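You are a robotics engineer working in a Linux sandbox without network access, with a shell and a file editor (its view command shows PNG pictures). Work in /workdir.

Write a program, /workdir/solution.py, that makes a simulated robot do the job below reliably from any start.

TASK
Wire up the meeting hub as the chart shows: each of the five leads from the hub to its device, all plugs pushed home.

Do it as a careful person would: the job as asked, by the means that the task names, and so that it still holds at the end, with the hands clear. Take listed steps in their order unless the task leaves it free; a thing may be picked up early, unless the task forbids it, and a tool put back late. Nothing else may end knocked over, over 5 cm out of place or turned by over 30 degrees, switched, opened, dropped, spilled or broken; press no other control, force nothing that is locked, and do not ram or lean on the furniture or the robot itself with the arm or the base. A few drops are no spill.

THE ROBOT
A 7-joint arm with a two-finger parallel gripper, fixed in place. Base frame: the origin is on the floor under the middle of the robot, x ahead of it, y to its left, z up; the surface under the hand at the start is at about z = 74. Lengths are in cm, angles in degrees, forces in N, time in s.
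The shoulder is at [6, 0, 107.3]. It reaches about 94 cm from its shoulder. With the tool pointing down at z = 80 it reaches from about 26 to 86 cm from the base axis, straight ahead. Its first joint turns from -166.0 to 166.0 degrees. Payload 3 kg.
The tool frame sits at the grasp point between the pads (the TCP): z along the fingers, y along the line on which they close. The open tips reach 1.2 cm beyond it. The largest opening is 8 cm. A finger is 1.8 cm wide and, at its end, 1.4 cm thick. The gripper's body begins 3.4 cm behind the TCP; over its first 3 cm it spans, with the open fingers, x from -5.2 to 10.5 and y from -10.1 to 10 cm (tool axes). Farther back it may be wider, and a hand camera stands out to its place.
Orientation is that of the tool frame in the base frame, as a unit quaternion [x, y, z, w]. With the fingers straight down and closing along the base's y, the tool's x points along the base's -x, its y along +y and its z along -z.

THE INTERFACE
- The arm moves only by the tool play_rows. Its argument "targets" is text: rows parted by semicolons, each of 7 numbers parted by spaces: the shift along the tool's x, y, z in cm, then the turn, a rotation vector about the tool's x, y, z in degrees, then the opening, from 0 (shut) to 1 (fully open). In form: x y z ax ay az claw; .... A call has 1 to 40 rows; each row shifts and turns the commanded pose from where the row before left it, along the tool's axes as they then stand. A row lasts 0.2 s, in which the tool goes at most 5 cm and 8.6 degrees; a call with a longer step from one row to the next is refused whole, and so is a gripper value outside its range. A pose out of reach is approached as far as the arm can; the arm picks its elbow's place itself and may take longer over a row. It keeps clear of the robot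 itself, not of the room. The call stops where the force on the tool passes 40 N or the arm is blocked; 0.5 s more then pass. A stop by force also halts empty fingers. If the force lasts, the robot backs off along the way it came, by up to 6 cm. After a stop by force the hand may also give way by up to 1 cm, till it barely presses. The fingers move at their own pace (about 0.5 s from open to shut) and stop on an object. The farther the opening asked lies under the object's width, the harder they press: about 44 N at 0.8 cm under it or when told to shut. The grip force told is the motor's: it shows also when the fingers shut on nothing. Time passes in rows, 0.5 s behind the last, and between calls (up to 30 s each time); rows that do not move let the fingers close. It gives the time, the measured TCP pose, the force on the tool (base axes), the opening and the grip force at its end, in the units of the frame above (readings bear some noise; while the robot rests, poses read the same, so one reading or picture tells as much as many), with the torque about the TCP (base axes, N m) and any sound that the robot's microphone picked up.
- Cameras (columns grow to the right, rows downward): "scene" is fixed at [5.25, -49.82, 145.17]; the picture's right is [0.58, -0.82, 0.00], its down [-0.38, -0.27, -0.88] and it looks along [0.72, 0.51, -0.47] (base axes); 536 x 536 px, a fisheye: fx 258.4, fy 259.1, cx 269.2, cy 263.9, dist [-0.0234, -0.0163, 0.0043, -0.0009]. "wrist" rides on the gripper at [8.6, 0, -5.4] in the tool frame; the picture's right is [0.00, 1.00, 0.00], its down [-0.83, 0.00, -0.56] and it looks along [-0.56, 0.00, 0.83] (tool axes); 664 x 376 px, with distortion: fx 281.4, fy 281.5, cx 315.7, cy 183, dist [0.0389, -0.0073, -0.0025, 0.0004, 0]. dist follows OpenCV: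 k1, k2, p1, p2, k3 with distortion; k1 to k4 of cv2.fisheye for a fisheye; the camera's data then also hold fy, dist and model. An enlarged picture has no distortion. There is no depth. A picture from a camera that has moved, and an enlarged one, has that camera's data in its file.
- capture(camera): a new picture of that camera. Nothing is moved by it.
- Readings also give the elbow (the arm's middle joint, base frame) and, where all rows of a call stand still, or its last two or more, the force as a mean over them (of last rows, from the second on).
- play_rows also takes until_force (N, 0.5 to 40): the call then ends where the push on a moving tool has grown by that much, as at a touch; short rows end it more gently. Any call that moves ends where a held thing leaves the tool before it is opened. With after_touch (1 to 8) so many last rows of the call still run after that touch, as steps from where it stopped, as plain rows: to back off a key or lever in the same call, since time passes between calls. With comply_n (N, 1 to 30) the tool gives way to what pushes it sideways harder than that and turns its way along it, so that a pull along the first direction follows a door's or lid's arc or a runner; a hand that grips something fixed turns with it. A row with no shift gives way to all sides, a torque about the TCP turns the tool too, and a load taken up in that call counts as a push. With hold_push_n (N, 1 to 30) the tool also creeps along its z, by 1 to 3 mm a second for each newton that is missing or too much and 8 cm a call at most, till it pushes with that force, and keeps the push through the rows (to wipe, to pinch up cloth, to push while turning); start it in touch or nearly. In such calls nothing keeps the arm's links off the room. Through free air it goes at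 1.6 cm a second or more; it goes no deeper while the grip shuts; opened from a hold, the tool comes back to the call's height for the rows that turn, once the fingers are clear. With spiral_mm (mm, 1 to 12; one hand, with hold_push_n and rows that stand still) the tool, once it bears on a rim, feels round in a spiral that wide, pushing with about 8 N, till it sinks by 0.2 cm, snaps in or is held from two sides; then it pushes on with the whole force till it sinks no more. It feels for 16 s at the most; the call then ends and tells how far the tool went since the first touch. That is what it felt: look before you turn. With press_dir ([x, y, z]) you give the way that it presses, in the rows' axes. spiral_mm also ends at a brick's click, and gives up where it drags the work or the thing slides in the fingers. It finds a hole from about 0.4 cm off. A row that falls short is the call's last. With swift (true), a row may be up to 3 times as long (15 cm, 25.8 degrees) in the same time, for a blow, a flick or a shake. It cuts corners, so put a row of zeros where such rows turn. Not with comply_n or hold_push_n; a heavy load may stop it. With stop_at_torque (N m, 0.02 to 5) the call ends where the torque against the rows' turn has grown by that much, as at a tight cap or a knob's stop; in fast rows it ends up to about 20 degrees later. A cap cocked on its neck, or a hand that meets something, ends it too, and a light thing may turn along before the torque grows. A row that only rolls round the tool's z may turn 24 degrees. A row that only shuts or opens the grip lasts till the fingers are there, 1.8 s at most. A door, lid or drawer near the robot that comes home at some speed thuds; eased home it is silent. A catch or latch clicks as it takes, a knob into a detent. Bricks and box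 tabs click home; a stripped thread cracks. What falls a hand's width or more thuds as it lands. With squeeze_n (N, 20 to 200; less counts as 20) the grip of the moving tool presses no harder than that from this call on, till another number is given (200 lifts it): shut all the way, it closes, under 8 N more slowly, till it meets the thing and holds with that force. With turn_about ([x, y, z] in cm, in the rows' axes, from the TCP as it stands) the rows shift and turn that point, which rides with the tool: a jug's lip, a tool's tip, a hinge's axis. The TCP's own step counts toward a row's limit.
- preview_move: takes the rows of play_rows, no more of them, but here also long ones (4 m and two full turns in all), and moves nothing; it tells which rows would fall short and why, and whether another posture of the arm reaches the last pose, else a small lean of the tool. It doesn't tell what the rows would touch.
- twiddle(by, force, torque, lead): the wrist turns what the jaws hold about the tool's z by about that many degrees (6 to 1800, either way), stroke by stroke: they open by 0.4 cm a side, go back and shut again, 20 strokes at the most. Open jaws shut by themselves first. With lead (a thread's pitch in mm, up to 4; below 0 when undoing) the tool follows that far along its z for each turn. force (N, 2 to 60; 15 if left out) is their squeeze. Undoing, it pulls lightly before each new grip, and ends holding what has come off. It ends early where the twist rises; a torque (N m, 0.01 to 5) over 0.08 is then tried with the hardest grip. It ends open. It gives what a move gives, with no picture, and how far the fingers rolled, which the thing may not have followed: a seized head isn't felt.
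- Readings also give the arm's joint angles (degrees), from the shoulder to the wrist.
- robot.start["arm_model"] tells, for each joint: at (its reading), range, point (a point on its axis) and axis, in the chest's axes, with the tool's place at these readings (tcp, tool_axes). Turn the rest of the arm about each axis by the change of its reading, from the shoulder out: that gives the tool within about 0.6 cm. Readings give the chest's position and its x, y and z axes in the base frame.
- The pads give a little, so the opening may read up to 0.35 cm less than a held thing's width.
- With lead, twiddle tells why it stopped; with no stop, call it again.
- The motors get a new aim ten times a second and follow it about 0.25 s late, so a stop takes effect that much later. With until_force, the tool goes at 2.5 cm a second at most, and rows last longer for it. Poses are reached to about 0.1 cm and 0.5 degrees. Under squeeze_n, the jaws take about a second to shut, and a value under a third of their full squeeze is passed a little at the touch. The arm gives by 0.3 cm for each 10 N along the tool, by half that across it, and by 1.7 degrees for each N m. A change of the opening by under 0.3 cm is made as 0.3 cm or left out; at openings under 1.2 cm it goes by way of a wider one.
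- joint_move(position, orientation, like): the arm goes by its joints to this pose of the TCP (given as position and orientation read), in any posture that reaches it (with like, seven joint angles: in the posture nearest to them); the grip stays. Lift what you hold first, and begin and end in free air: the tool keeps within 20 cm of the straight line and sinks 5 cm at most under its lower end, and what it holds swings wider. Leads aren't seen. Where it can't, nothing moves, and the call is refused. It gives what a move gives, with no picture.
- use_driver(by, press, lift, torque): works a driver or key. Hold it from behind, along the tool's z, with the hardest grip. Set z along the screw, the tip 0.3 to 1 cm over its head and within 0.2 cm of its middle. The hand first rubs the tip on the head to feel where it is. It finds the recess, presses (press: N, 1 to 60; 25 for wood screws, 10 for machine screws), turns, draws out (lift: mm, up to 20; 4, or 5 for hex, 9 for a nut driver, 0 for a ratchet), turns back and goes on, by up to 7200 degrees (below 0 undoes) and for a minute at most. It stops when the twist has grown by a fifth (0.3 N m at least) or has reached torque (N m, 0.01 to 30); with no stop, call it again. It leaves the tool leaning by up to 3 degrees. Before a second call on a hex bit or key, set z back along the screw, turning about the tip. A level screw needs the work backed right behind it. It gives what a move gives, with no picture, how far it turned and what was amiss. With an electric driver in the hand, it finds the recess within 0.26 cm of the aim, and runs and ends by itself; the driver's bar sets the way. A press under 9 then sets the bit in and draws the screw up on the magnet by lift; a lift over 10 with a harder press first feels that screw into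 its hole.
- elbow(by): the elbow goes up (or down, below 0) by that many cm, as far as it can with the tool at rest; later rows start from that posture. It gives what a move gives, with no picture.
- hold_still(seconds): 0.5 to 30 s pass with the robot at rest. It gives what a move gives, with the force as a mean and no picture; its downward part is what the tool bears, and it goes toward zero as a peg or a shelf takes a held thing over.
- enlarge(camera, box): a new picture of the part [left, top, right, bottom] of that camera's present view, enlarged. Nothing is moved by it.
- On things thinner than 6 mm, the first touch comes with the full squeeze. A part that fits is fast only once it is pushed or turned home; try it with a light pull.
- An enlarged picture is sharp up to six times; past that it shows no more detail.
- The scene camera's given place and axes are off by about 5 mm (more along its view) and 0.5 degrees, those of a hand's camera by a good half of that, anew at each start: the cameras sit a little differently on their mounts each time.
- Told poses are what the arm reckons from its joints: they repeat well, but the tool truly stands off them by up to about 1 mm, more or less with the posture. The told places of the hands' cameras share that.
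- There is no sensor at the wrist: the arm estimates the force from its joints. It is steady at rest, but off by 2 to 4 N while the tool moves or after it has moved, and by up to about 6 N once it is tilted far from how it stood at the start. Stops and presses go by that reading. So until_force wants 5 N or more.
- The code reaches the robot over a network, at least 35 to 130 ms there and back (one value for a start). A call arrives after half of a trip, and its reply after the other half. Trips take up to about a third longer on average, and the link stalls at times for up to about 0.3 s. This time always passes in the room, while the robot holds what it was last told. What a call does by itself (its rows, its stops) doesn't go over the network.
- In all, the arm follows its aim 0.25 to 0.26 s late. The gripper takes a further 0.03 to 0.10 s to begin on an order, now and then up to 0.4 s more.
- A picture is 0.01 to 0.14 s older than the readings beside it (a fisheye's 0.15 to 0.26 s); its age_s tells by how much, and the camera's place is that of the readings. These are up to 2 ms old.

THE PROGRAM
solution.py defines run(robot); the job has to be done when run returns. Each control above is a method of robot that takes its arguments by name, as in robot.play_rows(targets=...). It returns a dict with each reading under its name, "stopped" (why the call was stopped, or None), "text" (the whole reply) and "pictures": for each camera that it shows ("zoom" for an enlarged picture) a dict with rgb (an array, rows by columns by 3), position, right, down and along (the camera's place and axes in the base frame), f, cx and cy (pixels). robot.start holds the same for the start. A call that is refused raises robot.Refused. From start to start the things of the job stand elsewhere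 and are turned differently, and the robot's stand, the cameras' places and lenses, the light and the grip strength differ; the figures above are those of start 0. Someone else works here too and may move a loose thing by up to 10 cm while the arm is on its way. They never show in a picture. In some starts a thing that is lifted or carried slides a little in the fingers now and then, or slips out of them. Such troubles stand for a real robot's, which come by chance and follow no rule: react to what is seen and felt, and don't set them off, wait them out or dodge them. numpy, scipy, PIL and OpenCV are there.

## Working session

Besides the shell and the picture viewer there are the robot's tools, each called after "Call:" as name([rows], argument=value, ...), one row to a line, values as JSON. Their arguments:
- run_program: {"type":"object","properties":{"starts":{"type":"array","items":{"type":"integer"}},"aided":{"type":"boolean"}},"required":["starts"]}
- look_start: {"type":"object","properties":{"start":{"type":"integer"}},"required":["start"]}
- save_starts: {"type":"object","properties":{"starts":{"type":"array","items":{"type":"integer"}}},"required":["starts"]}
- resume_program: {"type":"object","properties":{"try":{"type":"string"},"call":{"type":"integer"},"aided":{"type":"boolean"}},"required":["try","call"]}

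Start 0 reads:
t: 0.0
position: [32.59, 38.38, 106.0]
orientation: [0.0, 1.0, 0.0, 0.0]
wrist_force: [0.0, 0.0, 0.0]
ft_torque: [0.0, 0.0, 0.0]
gripper_width: 8.0
grip_force: 0.1
joint angles: [62.3, -13.1, -6.7, 134.9, -1.8, 58.1, 56.7]
elbow: [7.2, 0.3, 139.89]
chest position: [0.0, -0.01, 107.3]
chest axes: [[1.0, -0.0004, 0.0], [0.0004, 1.0, 0.0], [0.0, 0.0, 1.0]]
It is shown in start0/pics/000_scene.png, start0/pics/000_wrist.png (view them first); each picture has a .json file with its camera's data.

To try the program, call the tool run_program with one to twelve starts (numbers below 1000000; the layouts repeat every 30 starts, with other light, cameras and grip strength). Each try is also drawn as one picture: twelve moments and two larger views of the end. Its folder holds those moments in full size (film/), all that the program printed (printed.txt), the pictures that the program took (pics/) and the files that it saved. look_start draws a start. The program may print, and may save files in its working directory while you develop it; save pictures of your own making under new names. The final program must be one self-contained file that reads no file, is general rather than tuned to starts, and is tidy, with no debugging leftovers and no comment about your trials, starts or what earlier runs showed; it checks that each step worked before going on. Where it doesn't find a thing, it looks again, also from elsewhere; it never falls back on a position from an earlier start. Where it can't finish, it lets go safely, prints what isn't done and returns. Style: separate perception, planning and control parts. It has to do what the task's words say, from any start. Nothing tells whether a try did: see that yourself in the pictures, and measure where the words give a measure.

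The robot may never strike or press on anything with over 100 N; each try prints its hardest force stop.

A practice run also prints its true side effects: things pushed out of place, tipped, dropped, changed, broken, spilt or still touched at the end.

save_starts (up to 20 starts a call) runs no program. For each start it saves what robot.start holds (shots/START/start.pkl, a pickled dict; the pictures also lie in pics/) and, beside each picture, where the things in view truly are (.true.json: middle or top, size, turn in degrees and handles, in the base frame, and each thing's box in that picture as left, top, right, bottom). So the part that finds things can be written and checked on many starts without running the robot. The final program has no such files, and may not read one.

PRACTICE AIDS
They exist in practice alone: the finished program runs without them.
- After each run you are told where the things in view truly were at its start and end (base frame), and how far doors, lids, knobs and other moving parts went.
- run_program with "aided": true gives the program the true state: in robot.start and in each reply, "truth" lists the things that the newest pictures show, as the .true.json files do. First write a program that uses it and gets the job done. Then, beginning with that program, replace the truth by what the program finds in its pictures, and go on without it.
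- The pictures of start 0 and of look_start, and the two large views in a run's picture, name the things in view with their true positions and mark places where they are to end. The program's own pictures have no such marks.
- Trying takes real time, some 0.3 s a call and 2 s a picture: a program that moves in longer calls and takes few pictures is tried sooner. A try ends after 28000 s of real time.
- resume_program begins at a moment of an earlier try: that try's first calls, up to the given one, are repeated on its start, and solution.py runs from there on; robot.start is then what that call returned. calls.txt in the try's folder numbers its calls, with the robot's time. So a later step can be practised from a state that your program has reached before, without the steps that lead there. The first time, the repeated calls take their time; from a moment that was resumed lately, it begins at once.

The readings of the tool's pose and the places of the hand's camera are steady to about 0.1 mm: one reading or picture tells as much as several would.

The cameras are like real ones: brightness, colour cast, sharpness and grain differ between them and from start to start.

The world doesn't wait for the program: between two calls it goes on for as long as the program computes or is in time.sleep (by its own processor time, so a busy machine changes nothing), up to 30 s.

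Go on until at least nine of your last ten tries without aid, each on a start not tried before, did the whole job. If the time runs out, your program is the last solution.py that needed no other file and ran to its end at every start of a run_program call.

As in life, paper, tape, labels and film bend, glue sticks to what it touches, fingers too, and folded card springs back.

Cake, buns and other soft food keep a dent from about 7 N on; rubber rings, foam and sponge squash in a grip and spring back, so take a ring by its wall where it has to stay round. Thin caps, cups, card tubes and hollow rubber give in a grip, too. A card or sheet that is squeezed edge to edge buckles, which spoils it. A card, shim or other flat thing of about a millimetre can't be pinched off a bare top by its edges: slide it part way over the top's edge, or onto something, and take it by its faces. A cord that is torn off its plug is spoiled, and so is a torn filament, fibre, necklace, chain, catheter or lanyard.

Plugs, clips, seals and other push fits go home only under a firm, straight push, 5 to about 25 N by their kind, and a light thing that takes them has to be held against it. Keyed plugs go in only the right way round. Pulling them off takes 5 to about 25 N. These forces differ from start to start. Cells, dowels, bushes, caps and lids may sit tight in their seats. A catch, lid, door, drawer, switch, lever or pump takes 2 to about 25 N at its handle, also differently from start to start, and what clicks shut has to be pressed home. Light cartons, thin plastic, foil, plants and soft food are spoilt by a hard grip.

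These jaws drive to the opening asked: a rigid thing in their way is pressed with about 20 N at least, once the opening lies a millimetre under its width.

```bash
cd /workdir; ls -laR . | head -50; cat start0/pics/*.json; nproc; free -g; python3 -c "import cv2, scipy, numpy; print(cv2.__version__, scipy.__version__, numpy.__version__)"; python3 --version; pip list 2>/dev/null
```

```text
.:
total 16
drwxr-xr-x  4 agent agent 4096 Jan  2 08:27 .
drwxr-xr-x 22 root  root  4096 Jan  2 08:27 ..
drwxr-xr-x  2 agent agent 4096 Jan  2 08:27 pics
drwxr-xr-x  3 agent agent 4096 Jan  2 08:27 start0

./pics:
total 8
drwxr-xr-x 2 agent agent 4096 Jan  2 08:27 .
drwxr-xr-x 4 agent agent 4096 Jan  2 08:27 ..

./start0:
total 12
drwxr-xr-x 3 agent agent 4096 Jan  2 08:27 .
drwxr-xr-x 4 agent agent 4096 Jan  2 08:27 ..
drwxr-xr-x 2 agent agent 4096 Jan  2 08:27 pics

./start0/pics:
total 688
drwxr-xr-x 2 agent agent   4096 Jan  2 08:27 .
drwxr-xr-x 3 agent agent   4096 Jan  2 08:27 ..
-rw-r--r-- 1 agent agent    274 Jan  1  1970 000_scene.json
-rw-r--r-- 1 agent agent 386164 Jan  1  1970 000_scene.png
-rw-r--r-- 1 agent agent    269 Jan  1  1970 000_wrist.json
-rw-r--r-- 1 agent agent 296336 Jan  1  1970 000_wrist.png
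{"position": [5.25, -49.82, 145.17], "right": [0.5775, -0.8164, 0.0], "down": [-0.3843, -0.2718, -0.8823], "along": [0.7203, 0.5095, -0.4707], "f": 258.4, "cx": 269.2, "cy": 263.9, "fy": 259.1, "dist": [-0.0234, -0.0163, 0.0043, -0.0009], "model": "fisheye", "age_s": 0.227}{"position": [23.97, 38.34, 111.44], "right": [0.0, 1.0, 0.0003], "down": [0.8273, -0.0003, 0.5617], "along": [0.5617, 0.0003, -0.8273], "f": 281.4, "cx": 315.7, "cy": 183.0, "fy": 281.5, "dist": [0.0389, -0.0073, -0.0025, 0.0004, 0], "model": "radial", "age_s": 0.027}2
               total        used        free      shared  buff/cache   available
Mem:               3           0           3           0           0           3
Swap:              0           0           0
4.12.0 1.16.1 2.3.5
Python 3.13.15
```

View /workdir/start0/pics/000_scene.png

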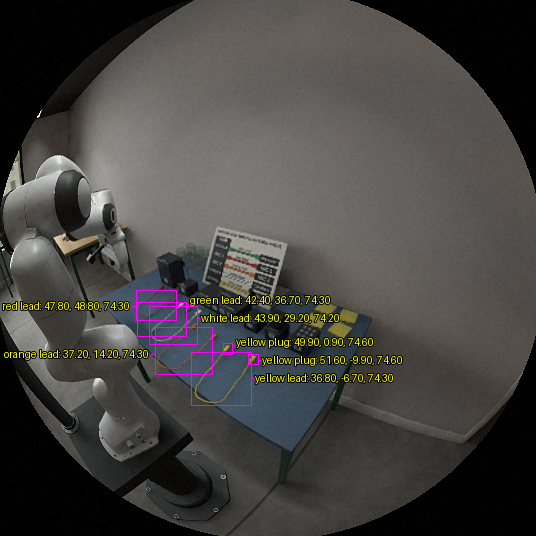

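View /workdir/start0/pics/000_wrist.png

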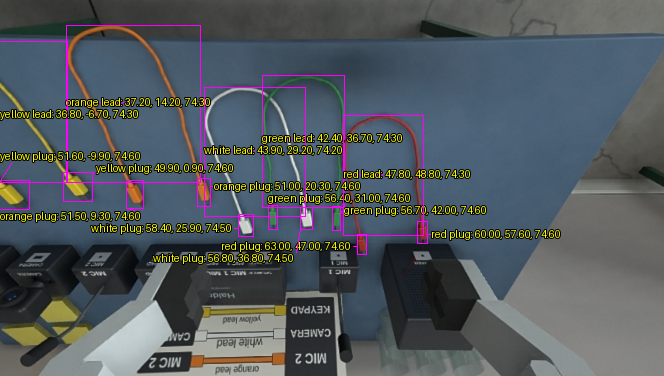

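Call:
save_starts(starts=[0,1,2,3,4,5,6,7,8,9,10,11,12,13,14,15,16,17,18,19])

```text
shots/0: start.pkl, pics/000_scene.true.json, pics/000_wrist.true.json
shots/1: start.pkl, pics/000_scene.true.json, pics/000_wrist.true.json
shots/2: start.pkl, pics/000_scene.true.json, pics/000_wrist.true.json
shots/3: start.pkl, pics/000_scene.true.json, pics/000_wrist.true.json
shots/4: start.pkl, pics/000_scene.true.json, pics/000_wrist.true.json
shots/5: start.pkl, pics/000_scene.true.json, pics/000_wrist.true.json
shots/6: start.pkl, pics/000_scene.true.json, pics/000_wrist.true.json
shots/7: start.pkl, pics/000_scene.true.json, pics/000_wrist.true.json
shots/8: start.pkl, pics/000_scene.true.json, pics/000_wrist.true.json
shots/9: start.pkl, pics/000_scene.true.json, pics/000_wrist.true.json
shots/10: start.pkl, pics/000_scene.true.json, pics/000_wrist.true.json
shots/11: start.pkl, pics/000_scene.true.json, pics/000_wrist.true.json
shots/12: start.pkl, pics/000_scene.true.json, pics/000_wrist.true.json
shots/13: start.pkl, pics/000_scene.true.json, pics/000_wrist.true.json
shots/14: start.pkl, pics/000_scene.true.json, pics/000_wrist.true.json
shots/15: start.pkl, pics/000_scene.true.json, pics/000_wrist.true.json
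shots/16: start.pkl, pics/000_scene.true.json, pics/000_wrist.true.json
shots/17: start.pkl, pics/000_scene.true.json, pics/000_wrist.true.json
shots/18: start.pkl, pics/000_scene.true.json, pics/000_wrist.true.json
shots/19: start.pkl, pics/000_scene.true.json, pics/000_wrist.true.json
```

Call:
look_start(start=1)

```text
t: 0.0
position: [38.42, 34.58, 106.96]
orientation: [0.0, 1.0, 0.001, 0.001]
wrist_force: [0.0, 0.0, 0.0]
ft_torque: [0.0, 0.0, 0.0]
gripper_width: 8.0
grip_force: 0.0
joint angles: [46.7, -12.4, 0.1, 132.8, 0.0, 59.6, 46.8]
elbow: [6.9, 0.91, 139.9]
chest position: [-0.0, -0.01, 107.29]
chest axes: [[1.0, -0.0004, 0.0], [0.0004, 1.0, 0.0], [0.0, 0.0, 1.0]]
pictures: runs/002_start1/pics/000_scene.png, runs/002_start1/pics/000_wrist.png
```

```bash
cd /workdir; ls -R shots/0 runs; python3 -c "
import pickle, json
d=pickle.load(open('shots/0/start.pkl','rb'))
for k,v in d.items():
    if k=='pictures':
        for c,p in v.items():
            print(c,{a:(b if a!='rgb' else b.shape) for a,b in p.items()})
    else: print(k,repr(v))
"; python3 -c "
import json
for f in ['scene','wrist']:
    d=json.load(open('/workdir/shots/0/pics/000_%s.true.json'%f))
    print(type(d))
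    for t in (d if isinstance(d,list) else d.items()): print(t)
"
```

```text
runs:
002_start1

runs/002_start1:
pics

runs/002_start1/pics:
000_scene.json
000_scene.png
000_wrist.json
000_wrist.png

shots/0:
pics
start.pkl

shots/0/pics:
000_scene.json
000_scene.png
000_scene.true.json
000_wrist.json
000_wrist.png
000_wrist.true.json
stopped None
text 't: 0.0\nposition: [32.59, 38.38, 106.0]\norientation: [0.0, 1.0, 0.0, 0.0]\nwrist_force: [0.0, 0.0, 0.0]\nft_torque: [0.0, 0.0, 0.0]\ngripper_width: 8.0\ngrip_force: 0.1\njoint angles: [62.3, -13.1, -6.7, 134.9, -1.8, 58.1, 56.7]\nelbow: [7.2, 0.3, 139.89]\nchest position: [0.0, -0.01, 107.3]\nchest axes: [[1.0, -0.0004, 0.0], [0.0004, 1.0, 0.0], [0.0, 0.0, 1.0]]'
t 0.0
position [32.59, 38.38, 106.0]
orientation [0.0, 1.0, 0.0, 0.0]
wrist_force [0.0, 0.0, 0.0]
ft_torque [0.0, 0.0, 0.0]
gripper_width 8.0
grip_force 0.1
joint angles [62.3, -13.1, -6.7, 134.9, -1.8, 58.1, 56.7]
elbow [7.2, 0.3, 139.89]
chest position [0.0, -0.01, 107.3]
chest axes [[1.0, -0.0004, 0.0], [0.0004, 1.0, 0.0], [0.0, 0.0, 1.0]]
scene {'position': array([  5.25, -49.82, 145.17]), 'right': array([ 0.5775, -0.8164,  0.    ]), 'down': array([-0.3843, -0.2718, -0.8823]), 'along': array([ 0.7203,  0.5095, -0.4707]), 'f': 258.4, 'cx': 269.2, 'cy': 263.9, 'fy': 259.1, 'dist': array([-0.0234, -0.0163,  0.0043, -0.0009]), 'model': 'fisheye', 'age_s': 0.227, 'rgb': (536, 536, 3)}
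wrist {'position': array([ 23.97,  38.34, 111.44]), 'right': array([0.e+00, 1.e+00, 3.e-04]), 'down': array([ 8.273e-01, -3.000e-04,  5.617e-01]), 'along': array([ 5.617e-01,  3.000e-04, -8.273e-01]), 'f': 281.4, 'cx': 315.7, 'cy': 183.0, 'fy': 281.5, 'dist': array([ 0.0389, -0.0073, -0.0025,  0.0004,  0.    ]), 'model': 'radial', 'age_s': 0.027, 'rgb': (376, 664, 3)}
arm_model {'at': [62.32, -13.08, -6.71, 134.88, -1.76, 58.12, 56.72], 'range': [[-164.0, 164.0], [-99.0, 99.0], [-164.0, 164.0], [6.0, 174.0], [-164.0, 164.0], [-33.0, 179.0], [-209.0, 119.0]], 'point': [[6.0, 0.0, 0.0], [6.0, 0.0, 0.0], [2.68, -6.33, 30.78], [7.24, 0.29, 32.63], [27.73, 31.05, 19.36], [27.73, 31.05, 19.36], [32.56, 38.41, 8.66]], 'axis': [[0.0, 0.0, 1.0], [-0.8856, 0.4645, 0.0], [-0.1051, -0.2004, 0.9741], [-0.8266, 0.5621, 0.0265], [0.4659, 0.71, -0.5281], [-0.8359, 0.5488, 0.0004], [-0.0003, 0.0002, -1.0]], 'slides': [False, False, False, False, False, False, False], 'tcp': [32.56, 38.41, -1.34], 'tool_axes': [[-1.0, 0.0001, 0.0003], [0.0001, 1.0, 0.0002], [-0.0003, 0.0002, -1.0]]}
<class 'dict'>
('time_s', 0.0)
('things', [{'name': 'green lead', 'centre': [42.4, 36.7, 74.3], 'corners': [[34.8, 33.1, 74.6], [53.9, 31.0, 74.6], [54.2, 42.0, 74.6], [34.3, 40.6, 74.2]], 'top_z': 74.6, 'box': [137, 302, 186, 336]}, {'name': 'green plug', 'centre': [56.7, 42.0, 74.6], 'size': [1.2, 1.2, 5.4], 'yaw': -91.0, 'tilt': 90, 'foot_top_z': [74.0, 75.2]}, {'name': 'green plug', 'centre': [56.4, 31.0, 74.6], 'size': [1.2, 1.2, 5.4], 'yaw': -91.0, 'tilt': 90, 'foot_top_z': [74.0, 75.2]}, {'name': 'red lead', 'centre': [47.8, 48.8, 74.3], 'corners': [[40.5, 43.5, 74.2], [60.6, 46.4, 74.6], [57.6, 56.9, 74.6], [39.1, 50.1, 74.2]], 'top_z': 74.6, 'box': [136, 290, 176, 320]}, {'name': 'red plug', 'centre':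 [60.0, 57.6, 74.6], 'size': [1.2, 1.2, 5.4], 'yaw': -74.0, 'tilt': 90, 'foot_top_z': [74.0, 75.2]}, {'name': 'red plug', 'centre': [63.0, 47.0, 74.6], 'size': [1.2, 1.2, 5.4], 'yaw': -76.0, 'tilt': 90, 'foot_top_z': [74.0, 75.2]}, {'name': 'orange lead', 'centre': [37.2, 14.2, 74.3], 'corners': [[30.3, 9.3, 74.2], [49.0, 9.2, 74.6], [48.5, 20.2, 74.6], [28.8, 17.6, 74.2]], 'top_z': 74.6, 'box': [155, 327, 212, 374]}, {'name': 'orange plug', 'centre': [51.0, 20.3, 74.6], 'size': [1.2, 1.2, 5.4], 'yaw': -88.0, 'tilt': 90, 'foot_top_z': [74.0, 75.2]}, {'name': 'orange plug', 'centre': [51.5, 9.3, 74.6], 'size': [1.2, 1.2, 5.4], 'yaw': -88.0, 'tilt': 90, 'foot_top_z': [74.0, 75.2]}, {'name': 'white lead', 'centre': [43.9, 29.2, 74.2], 'corners': [[37.0, 24.2, 74.2], [56.2, 25.6, 74.5], [54.5, 36.5, 74.5], [35.5, 32.0, 74.2]], 'top_z': 74.5, 'box': [149, 306, 197, 344]}, {'name': 'white plug', 'centre': [56.8, 36.8, 74.5], 'size': [1.7, 1.0, 4.9], 'yaw': -81.0, 'tilt': 90, 'foot_top_z': [74.0, 75.0]}, {'name': 'white plug', 'centre': [58.4, 25.9, 74.5], 'size': [1.7, 1.0, 4.9], 'yaw': -81.0, 'tilt': 90, 'foot_top_z': [74.0, 75.0]}, {'name': 'yellow lead', 'centre': [36.8, -6.7, 74.3], 'corners': [[30.2, -12.1, 74.2], [49.2, -10.3, 74.6], [47.4, 0.6, 74.6], [28.1, -4.3, 74.2]], 'top_z': 74.7, 'box': [191, 352, 251, 405]}, {'name': 'yellow plug', 'centre': [49.9, 0.9, 74.6], 'size': [1.5, 1.3, 5.3], 'yaw': -81.0, 'tilt': 90, 'foot_top_z': [74.0, 75.3], 'box': [223, 343, 232, 354]}, {'name': 'yellow plug', 'centre': [51.6, -9.9, 74.6], 'size': [1.5, 1.3, 5.3], 'yaw': -81.0, 'tilt': 90, 'foot_top_z': [74.0, 75.3], 'box': [248, 354, 258, 364]}])
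<class 'dict'>
('time_s', 0.0)
('things', [{'name': 'green lead', 'centre': [42.4, 36.7, 74.3], 'corners': [[34.8, 33.1, 74.6], [53.9, 31.0, 74.6], [54.2, 42.0, 74.6], [34.3, 40.6, 74.2]], 'top_z': 74.6, 'box': [262, 75, 344, 207]}, {'name': 'green plug', 'centre': [56.7, 42.0, 74.6], 'size': [1.2, 1.2, 5.4], 'yaw': -91.0, 'tilt': 90, 'foot_top_z': [74.0, 75.2], 'box': [332, 206, 340, 230]}, {'name': 'green plug', 'centre': [56.4, 31.0, 74.6], 'size': [1.2, 1.2, 5.4], 'yaw': -91.0, 'tilt': 90, 'foot_top_z': [74.0, 75.2], 'box': [268, 205, 277, 229]}, {'name': 'red lead', 'centre': [47.8, 48.8, 74.3], 'corners': [[40.5, 43.5, 74.2], [60.6, 46.4, 74.6], [57.6, 56.9, 74.6], [39.1, 50.1, 74.2]], 'top_z': 74.6, 'box': [343, 115, 423, 235]}, {'name': 'red plug', 'centre': [60.0, 57.6, 74.6], 'size': [1.2, 1.2, 5.4], 'yaw': -74.0, 'tilt': 90, 'foot_top_z': [74.0, 75.2], 'box': [417, 221, 427, 243]}, {'name': 'red plug', 'centre': [63.0, 47.0, 74.6], 'size': [1.2, 1.2, 5.4], 'yaw': -76.0, 'tilt': 90, 'foot_top_z': [74.0, 75.2], 'box': [357, 234, 366, 254]}, {'name': 'orange lead', 'centre': [37.2, 14.2, 74.3], 'corners': [[30.3, 9.3, 74.2], [49.0, 9.2, 74.6], [48.5, 20.2, 74.6], [28.8, 17.6, 74.2]], 'top_z': 74.6, 'box': [66, 25, 200, 182]}, {'name': 'orange plug', 'centre': [51.0, 20.3, 74.6], 'size': [1.2, 1.2, 5.4], 'yaw': -88.0, 'tilt': 90, 'foot_top_z': [74.0, 75.2], 'box': [197, 178, 210, 206]}, {'name': 'orange plug', 'centre': [51.5, 9.3, 74.6], 'size': [1.2, 1.2, 5.4], 'yaw': -88.0, 'tilt': 90, 'foot_top_z': [74.0, 75.2], 'box': [126, 180, 143, 208]}, {'name': 'white lead', 'centre': [43.9, 29.2, 74.2], 'corners': [[37.0, 24.2, 74.2], [56.2, 25.6, 74.5], [54.5, 36.5, 74.5], [35.5, 32.0, 74.2]], 'top_z': 74.5, 'box': [204, 87, 305, 216]}, {'name': 'white plug', 'centre':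 [56.8, 36.8, 74.5], 'size': [1.7, 1.0, 4.9], 'yaw': -81.0, 'tilt': 90, 'foot_top_z': [74.0, 75.0], 'box': [300, 207, 312, 229]}, {'name': 'white plug', 'centre': [58.4, 25.9, 74.5], 'size': [1.7, 1.0, 4.9], 'yaw': -81.0, 'tilt': 90, 'foot_top_z': [74.0, 75.0], 'box': [238, 214, 253, 236]}, {'name': 'yellow lead', 'centre': [36.8, -6.7, 74.3], 'corners': [[30.2, -12.1, 74.2], [49.2, -10.3, 74.6], [47.4, 0.6, 74.6], [28.1, -4.3, 74.2]], 'top_z': 74.7, 'box': [-39, 41, 67, 182]}, {'name': 'yellow plug', 'centre': [49.9, 0.9, 74.6], 'size': [1.5, 1.3, 5.3], 'yaw': -81.0, 'tilt': 90, 'foot_top_z': [74.0, 75.3], 'box': [63, 172, 92, 201]}, {'name': 'yellow plug', 'centre': [51.6, -9.9, 74.6], 'size': [1.5, 1.3, 5.3], 'yaw': -81.0, 'tilt': 90, 'foot_top_z': [74.0, 75.3], 'box': [-5, 180, 29, 209]}])
```

View /workdir/runs/002_start1/pics/000_wrist.png

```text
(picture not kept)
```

View /workdir/runs/002_start1/pics/000_scene.png

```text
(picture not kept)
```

```bash
cd /workdir; mkdir -p tmp; python3 -c "
import pickle, cv2, numpy as np
ims=[]
for s in range(20):
    d=pickle.load(open(f'shots/{s}/start.pkl','rb'))
    im=d['pictures']['wrist']['rgb'][::-1,::-1].copy()
    cv2.putText(im,str(s),(5,20),0,0.7,(255,255,0),2)
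    ims.append(im)
    print(s,d['position'],d['orientation'],d['joint angles'],d['chest position'],d['pictures']['scene']['position'],d['pictures']['wrist']['f'],d['pictures']['wrist']['rgb'].shape, d['pictures']['wrist']['position']-np.array(d['position']), d['pictures']['wrist']['along'],d['pictures']['scene']['model'],d['pictures']['scene']['f'])
for k in range(2):
    sub=ims[k*10:k*10+10]+[np.zeros_like(ims[0])]*2
    m=np.vstack([np.hstack(sub[i*3:i*3+3]) for i in range(4)])
    cv2.imwrite(f'tmp/m{k}.png',m[...,::-1])
"
```

```text
0 [32.59, 38.38, 106.0] [0.0, 1.0, 0.0, 0.0] [62.3, -13.1, -6.7, 134.9, -1.8, 58.1, 56.7] [0.0, -0.01, 107.3] [  5.25 -49.82 145.17] 281.4 (376, 664, 3) [-8.62 -0.04  5.44] [ 5.617e-01  3.000e-04 -8.273e-01] fisheye 258.4
1 [38.42, 34.58, 106.96] [0.0, 1.0, 0.001, 0.001] [46.7, -12.4, 0.1, 132.8, 0.0, 59.6, 46.8] [-0.0, -0.01, 107.29] [ 40.22 -49.74 145.23] 281.4 (376, 664, 3) [-8.61 -0.09  5.47] [ 0.5633  0.001  -0.8263] fisheye 258.4
2 [51.32, 20.39, 106.22] [0.0, 1.0, 0.0, 0.0] [24.1, -8.0, 0.2, 129.2, 0.0, 58.8, 24.2] [-0.0, 0.01, 107.29] [  4.98  64.74 129.1 ] 281.4 (376, 664, 3) [-8.59 -0.06  5.45] [ 5.631e-01 -8.000e-04 -8.264e-01] fisheye 258.4
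3 [29.57, 47.56, 109.71] [-0.001, 1.0, 0.001, 0.0] [61.6, -4.0, 2.0, 119.4, 0.2, 64.5, 63.4] [-0.01, -0.02, 107.29] [  4.94  64.88 129.01] 281.4 (376, 664, 3) [-8.62 -0.06  5.48] [ 0.5615  0.0017 -0.8275] fisheye 258.4
4 [44.85, -18.43, 100.35] [-0.002, 1.0, -0.001, -0.001] [17.9, -20.3, -43.0, 145.4, -17.8, 51.2, -12.0] [0.0, -0.0, 107.29] [  5.24  50.04 145.08] 281.4 (376, 664, 3) [-8.58 -0.11  5.48] [ 5.597e-01 -1.000e-04 -8.288e-01] fisheye 258.4
5 [48.52, 27.06, 107.61] [0.0, 1.0, 0.0, 0.0] [32.4, -7.6, 0.1, 126.5, 0.0, 61.0, 32.5] [-0.0, -0.02, 107.3] [  5.3   65.02 145.15] 281.4 (376, 664, 3) [-8.58 -0.07  5.49] [ 5.612e-01 -2.000e-04 -8.276e-01] fisheye 258.4
6 [44.76, -13.01, 108.28] [0.0, 1.0, 0.0, 0.0] [-17.4, -24.8, -1.0, 142.4, -0.5, 62.4, -18.1] [-0.01, 0.02, 107.31] [  5.15  64.79 129.3 ] 281.4 (376, 664, 3) [-8.61 -0.05  5.49] [ 5.626e-01  2.000e-04 -8.267e-01] fisheye 258.4
7 [45.45, 12.88, 104.87] [0.0, 1.0, 0.0, 0.0] [18.1, -21.5, 0.0, 144.8, 0.0, 56.8, 18.1] [-0.0, 0.0, 107.3] [ 22.07 -64.72 145.12] 281.4 (376, 664, 3) [-8.57 -0.08  5.48] [ 0.562  -0.0013 -0.8272] fisheye 258.4
8 [46.69, 13.11, 101.72] [0.0, 1.0, 0.0, 0.0] [16.9, -16.7, 0.9, 145.3, 0.3, 51.4, 17.6] [-0.01, 0.02, 107.3] [ 21.88  64.9  145.05] 281.4 (376, 664, 3) [-8.7  -0.06  5.41] [ 5.629e-01  1.000e-04 -8.265e-01] fisheye 258.4
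9 [39.75, -16.47, 106.15] [0.001, 1.0, 0.0, 0.001] [-24.0, -30.1, -1.9, 149.9, -1.1, 60.2, -25.1] [0.01, 0.01, 107.3] [ 22.27 -49.78 129.29] 281.4 (376, 664, 3) [-8.59 -0.05  5.47] [ 0.5632 -0.0012 -0.8263] fisheye 258.4
10 [48.83, -15.44, 106.44] [0.0, 1.0, 0.0, 0.0] [4.2, -16.6, -22.9, 136.4, -7.5, 59.2, -14.0] [-0.02, 0.02, 107.31] [  5.34  49.98 129.25] 281.4 (376, 664, 3) [-8.57 -0.09  5.46] [ 0.5628 -0.0025 -0.8266] fisheye 258.4
11 [39.83, 39.34, 100.1] [0.0, 1.0, 0.0, 0.0] [49.3, 0.0, 0.1, 129.6, 0.0, 50.5, 49.3] [-0.01, -0.0, 107.31] [ 39.91  64.75 145.11] 281.4 (376, 664, 3) [-8.6  -0.06  5.46] [ 5.634e-01  1.000e-04 -8.262e-01] fisheye 258.4
12 [22.97, 43.43, 106.8] [0.0, 1.0, 0.0, 0.0] [68.0, -13.6, 0.7, 134.2, 0.1, 59.4, 68.5] [0.0, 0.01, 107.31] [ 40.21 -49.84 145.09] 281.4 (376, 664, 3) [-8.59 -0.09  5.5 ] [ 0.5629  0.0012 -0.8266] fisheye 258.4
13 [46.85, 12.55, 105.07] [0.001, 1.0, 0.0, 0.001] [16.6, -19.4, 0.5, 142.6, 0.1, 56.8, 17.1] [0.0, -0.02, 107.31] [  5.01  50.05 145.01] 281.4 (376, 664, 3) [-8.59 -0.05  5.44] [ 0.5628 -0.0013 -0.8266] fisheye 258.4
14 [11.95, 51.32, 110.43] [-0.001, 1.0, 0.0, 0.0] [76.2, -6.7, 6.9, 121.4, 0.9, 65.3, 82.6] [0.01, 0.01, 107.31] [ 39.97  64.8  145.05] 281.4 (376, 664, 3) [-8.58 -0.09  5.45] [ 5.630e-01 -8.000e-04 -8.265e-01] fisheye 258.4
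15 [16.2, 41.51, 110.79] [0.0, 1.0, 0.0, 0.0] [75.1, -22.5, 1.0, 136.6, 0.4, 65.9, 75.8] [0.01, 0.0, 107.29] [ 39.76 -64.83 145.14] 281.4 (376, 664, 3) [-8.57 -0.07  5.46] [ 0.5635  0.0011 -0.8261] fisheye 258.4
16 [24.18, 35.88, 100.92] [0.0, 1.0, 0.0, 0.0] [61.9, -20.6, 1.3, 150.3, 0.6, 50.4, 62.7] [0.0, 0.01, 107.32] [ 39.76 -49.87 129.14] 281.4 (376, 664, 3) [-8.58 -0.06  5.51] [ 0.5622 -0.0012 -0.827 ] fisheye 258.4
17 [2.16, 55.53, 100.47] [0.0, 1.0, 0.0, 0.0] [95.2, 5.7, -1.3, 121.7, 0.1, 52.6, 93.8] [-0.01, -0.0, 107.29] [ 21.74  64.9  144.87] 281.4 (376, 664, 3) [-8.59 -0.07  5.46] [ 5.615e-01  8.000e-04 -8.274e-01] fisheye 258.4
18 [41.72, 23.26, 103.96] [0.0, 1.0, 0.0, 0.0] [32.8, -18.8, 0.2, 143.7, 0.1, 55.1, 32.9] [-0.0, -0.01, 107.3] [ 22.12  50.14 145.04] 281.4 (376, 664, 3) [-8.61 -0.08  5.48] [ 0.5612  0.0018 -0.8277] fisheye 258.4
19 [36.85, -19.97, 108.46] [0.001, 1.0, 0.0, 0.001] [-30.6, -33.0, -2.1, 148.5, -1.3, 64.4, -31.8] [-0.0, -0.02, 107.31] [  5.27  64.99 145.12] 281.4 (376, 664, 3) [-8.63 -0.06  5.48] [ 0.5637 -0.0023 -0.826 ] fisheye 258.4
```

View /workdir/tmp/m0.png

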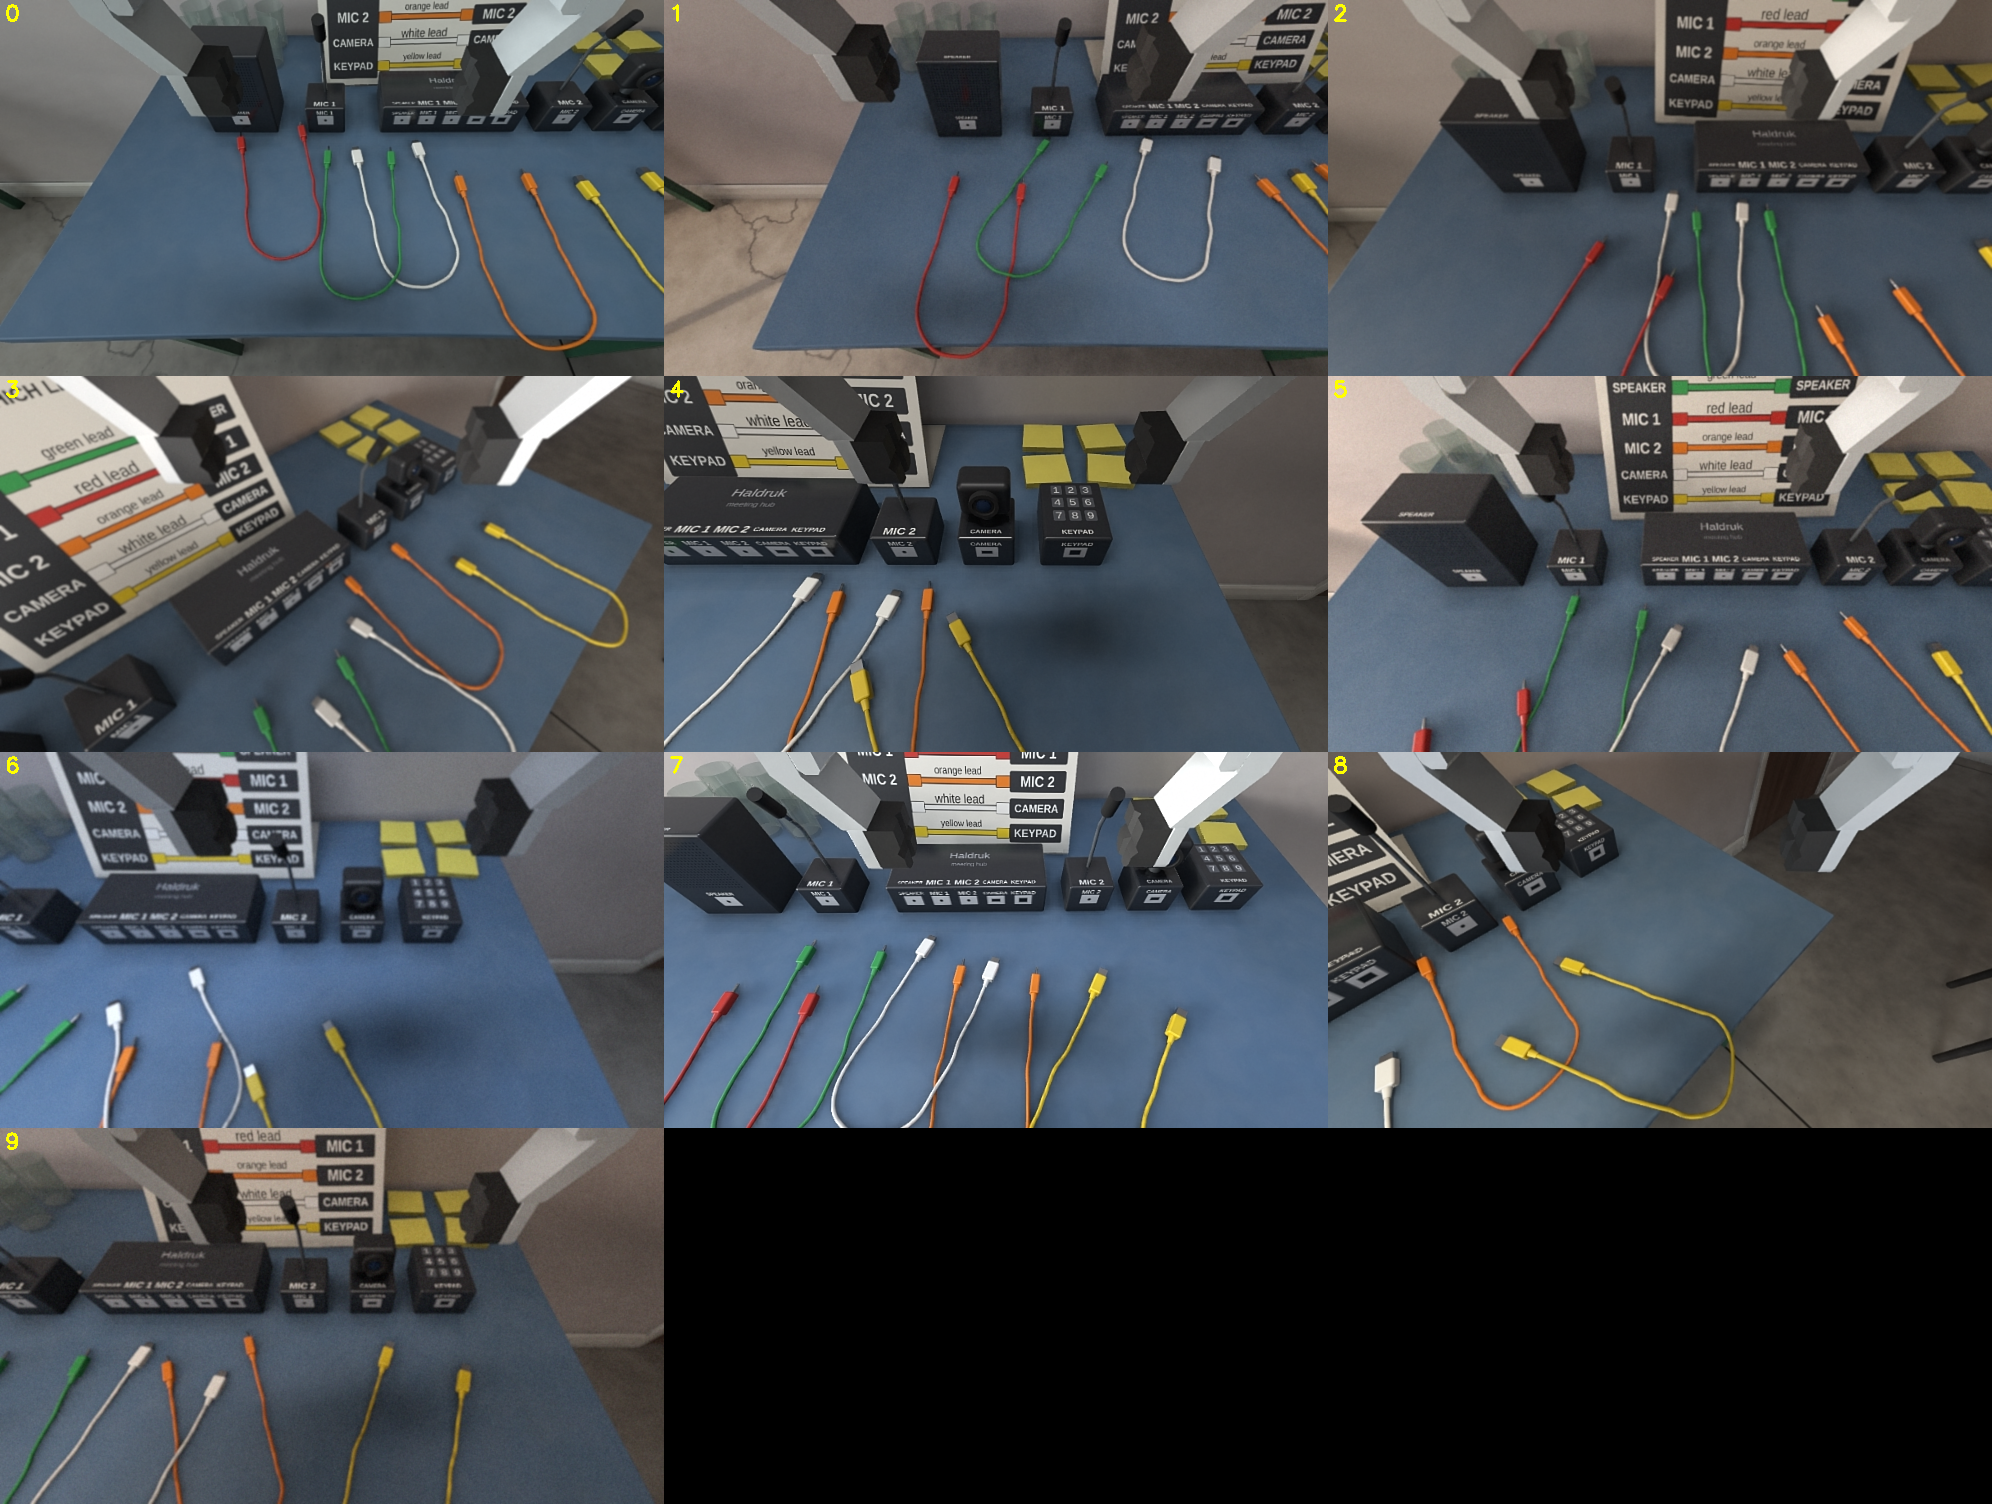

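View /workdir/tmp/m1.png

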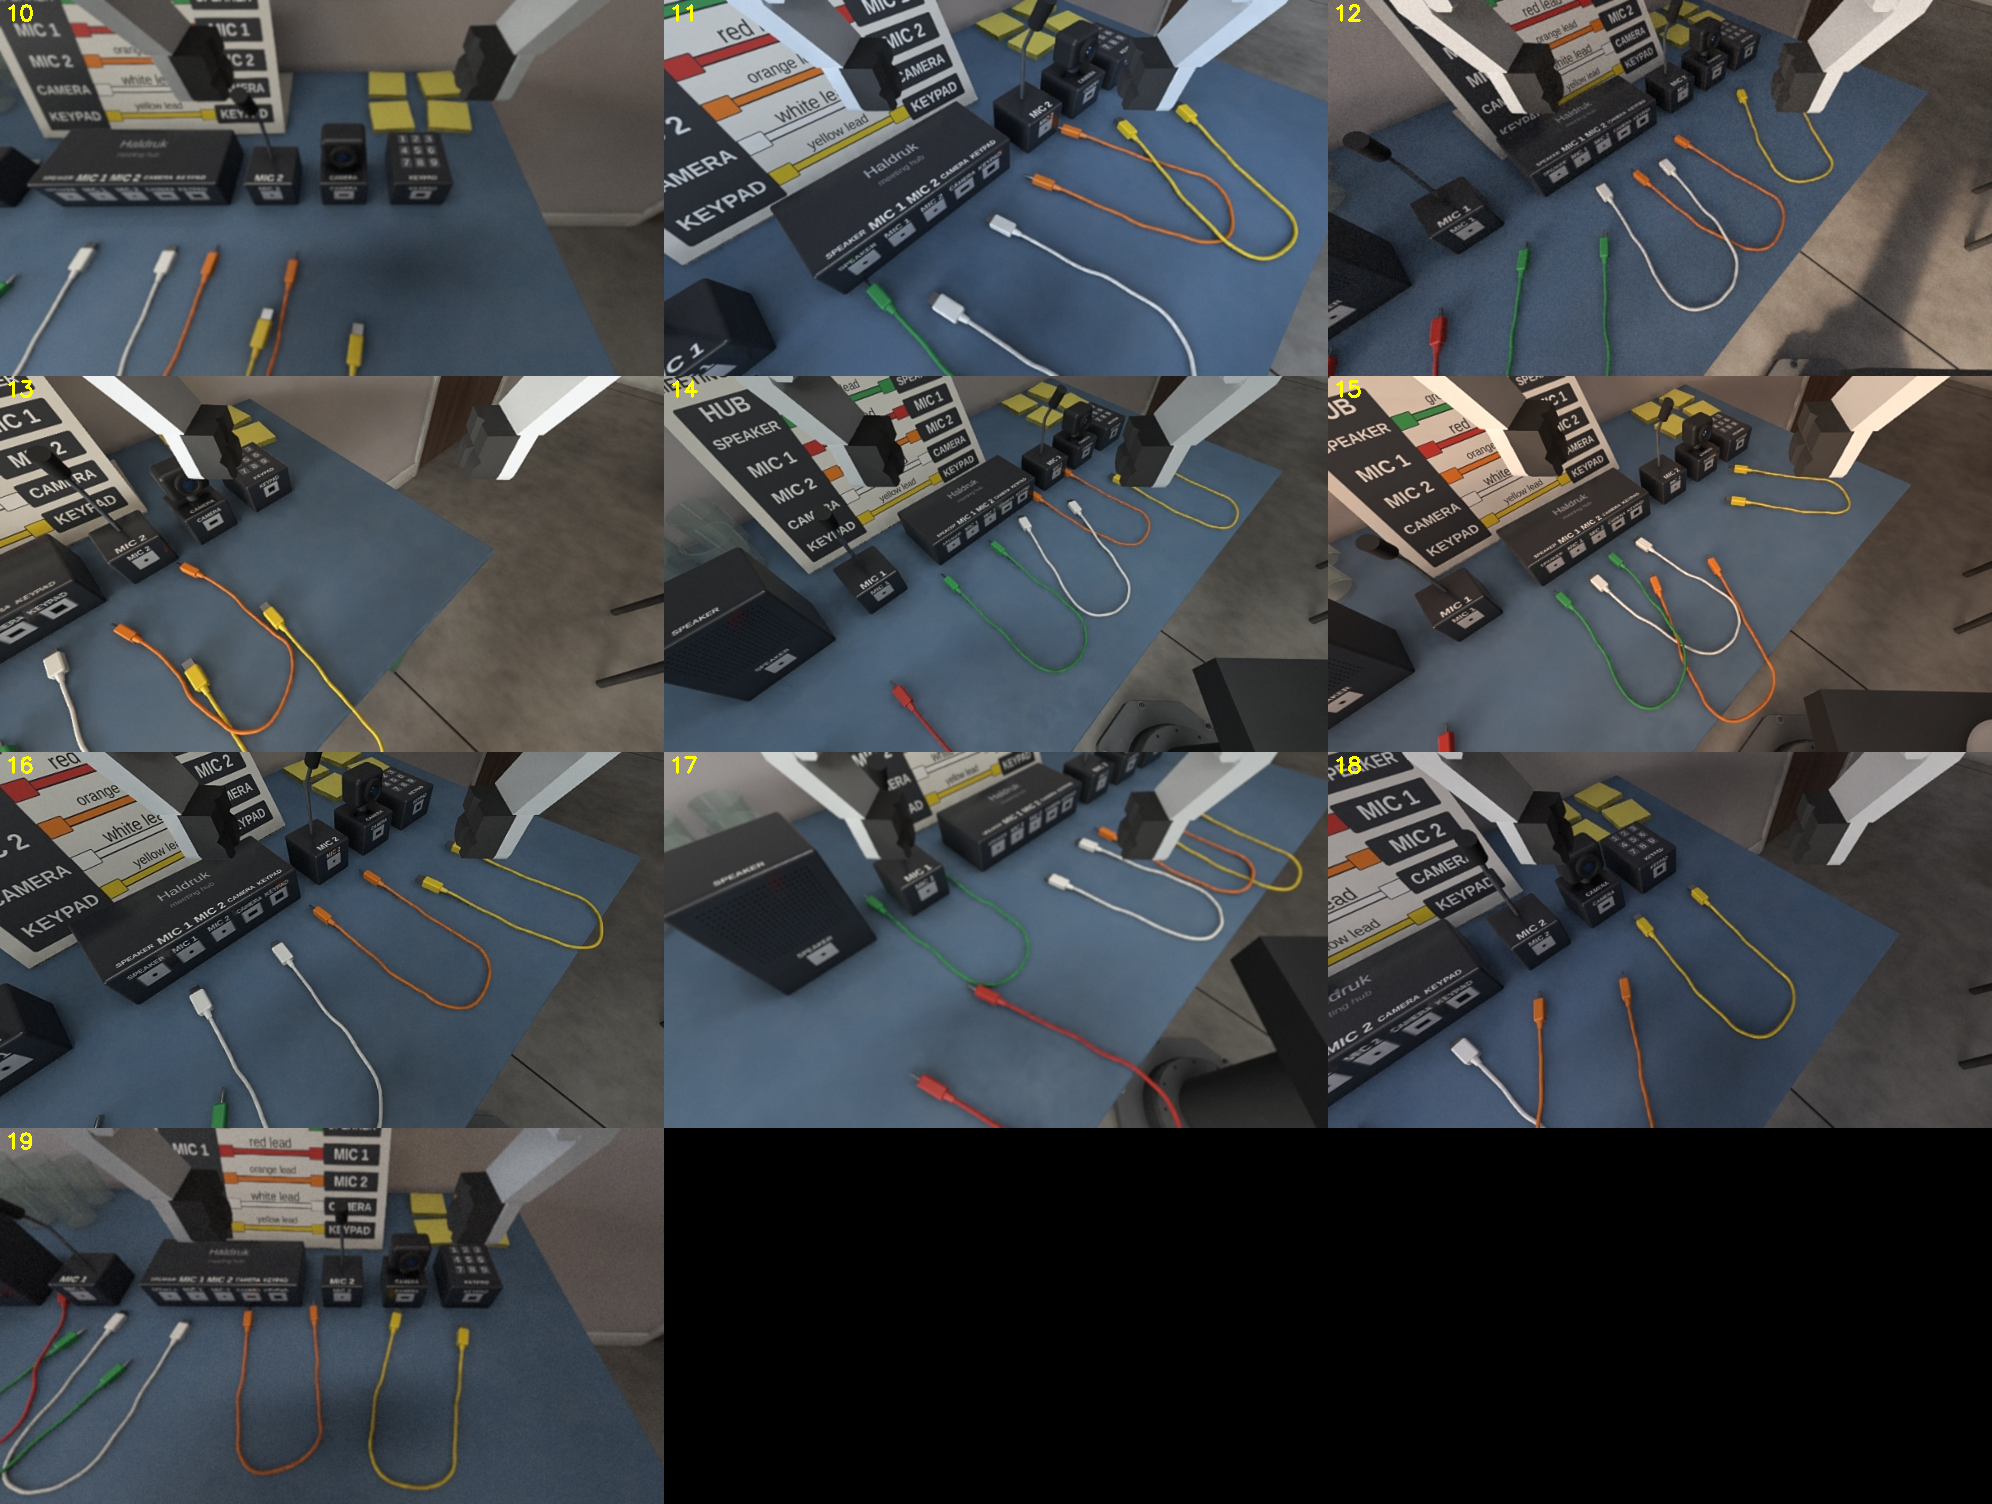

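Call:
save_starts(starts=[20,21,22,23,24,25,26,27,28,29,30,31,32,33,60,61])

```text
shots/20: start.pkl, pics/000_scene.true.json, pics/000_wrist.true.json
shots/21: start.pkl, pics/000_scene.true.json, pics/000_wrist.true.json
shots/22: start.pkl, pics/000_scene.true.json, pics/000_wrist.true.json
shots/23: start.pkl, pics/000_scene.true.json, pics/000_wrist.true.json
shots/24: start.pkl, pics/000_scene.true.json, pics/000_wrist.true.json
shots/25: start.pkl, pics/000_scene.true.json, pics/000_wrist.true.json
shots/26: start.pkl, pics/000_scene.true.json, pics/000_wrist.true.json
shots/27: start.pkl, pics/000_scene.true.json, pics/000_wrist.true.json
shots/28: start.pkl, pics/000_scene.true.json, pics/000_wrist.true.json
shots/29: start.pkl, pics/000_scene.true.json, pics/000_wrist.true.json
shots/30: start.pkl, pics/000_scene.true.json, pics/000_wrist.true.json
shots/31: start.pkl, pics/000_scene.true.json, pics/000_wrist.true.json
shots/32: start.pkl, pics/000_scene.true.json, pics/000_wrist.true.json
shots/33: start.pkl, pics/000_scene.true.json, pics/000_wrist.true.json
shots/60: start.pkl, pics/000_scene.true.json, pics/000_wrist.true.json
shots/61: start.pkl, pics/000_scene.true.json, pics/000_wrist.true.json
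```

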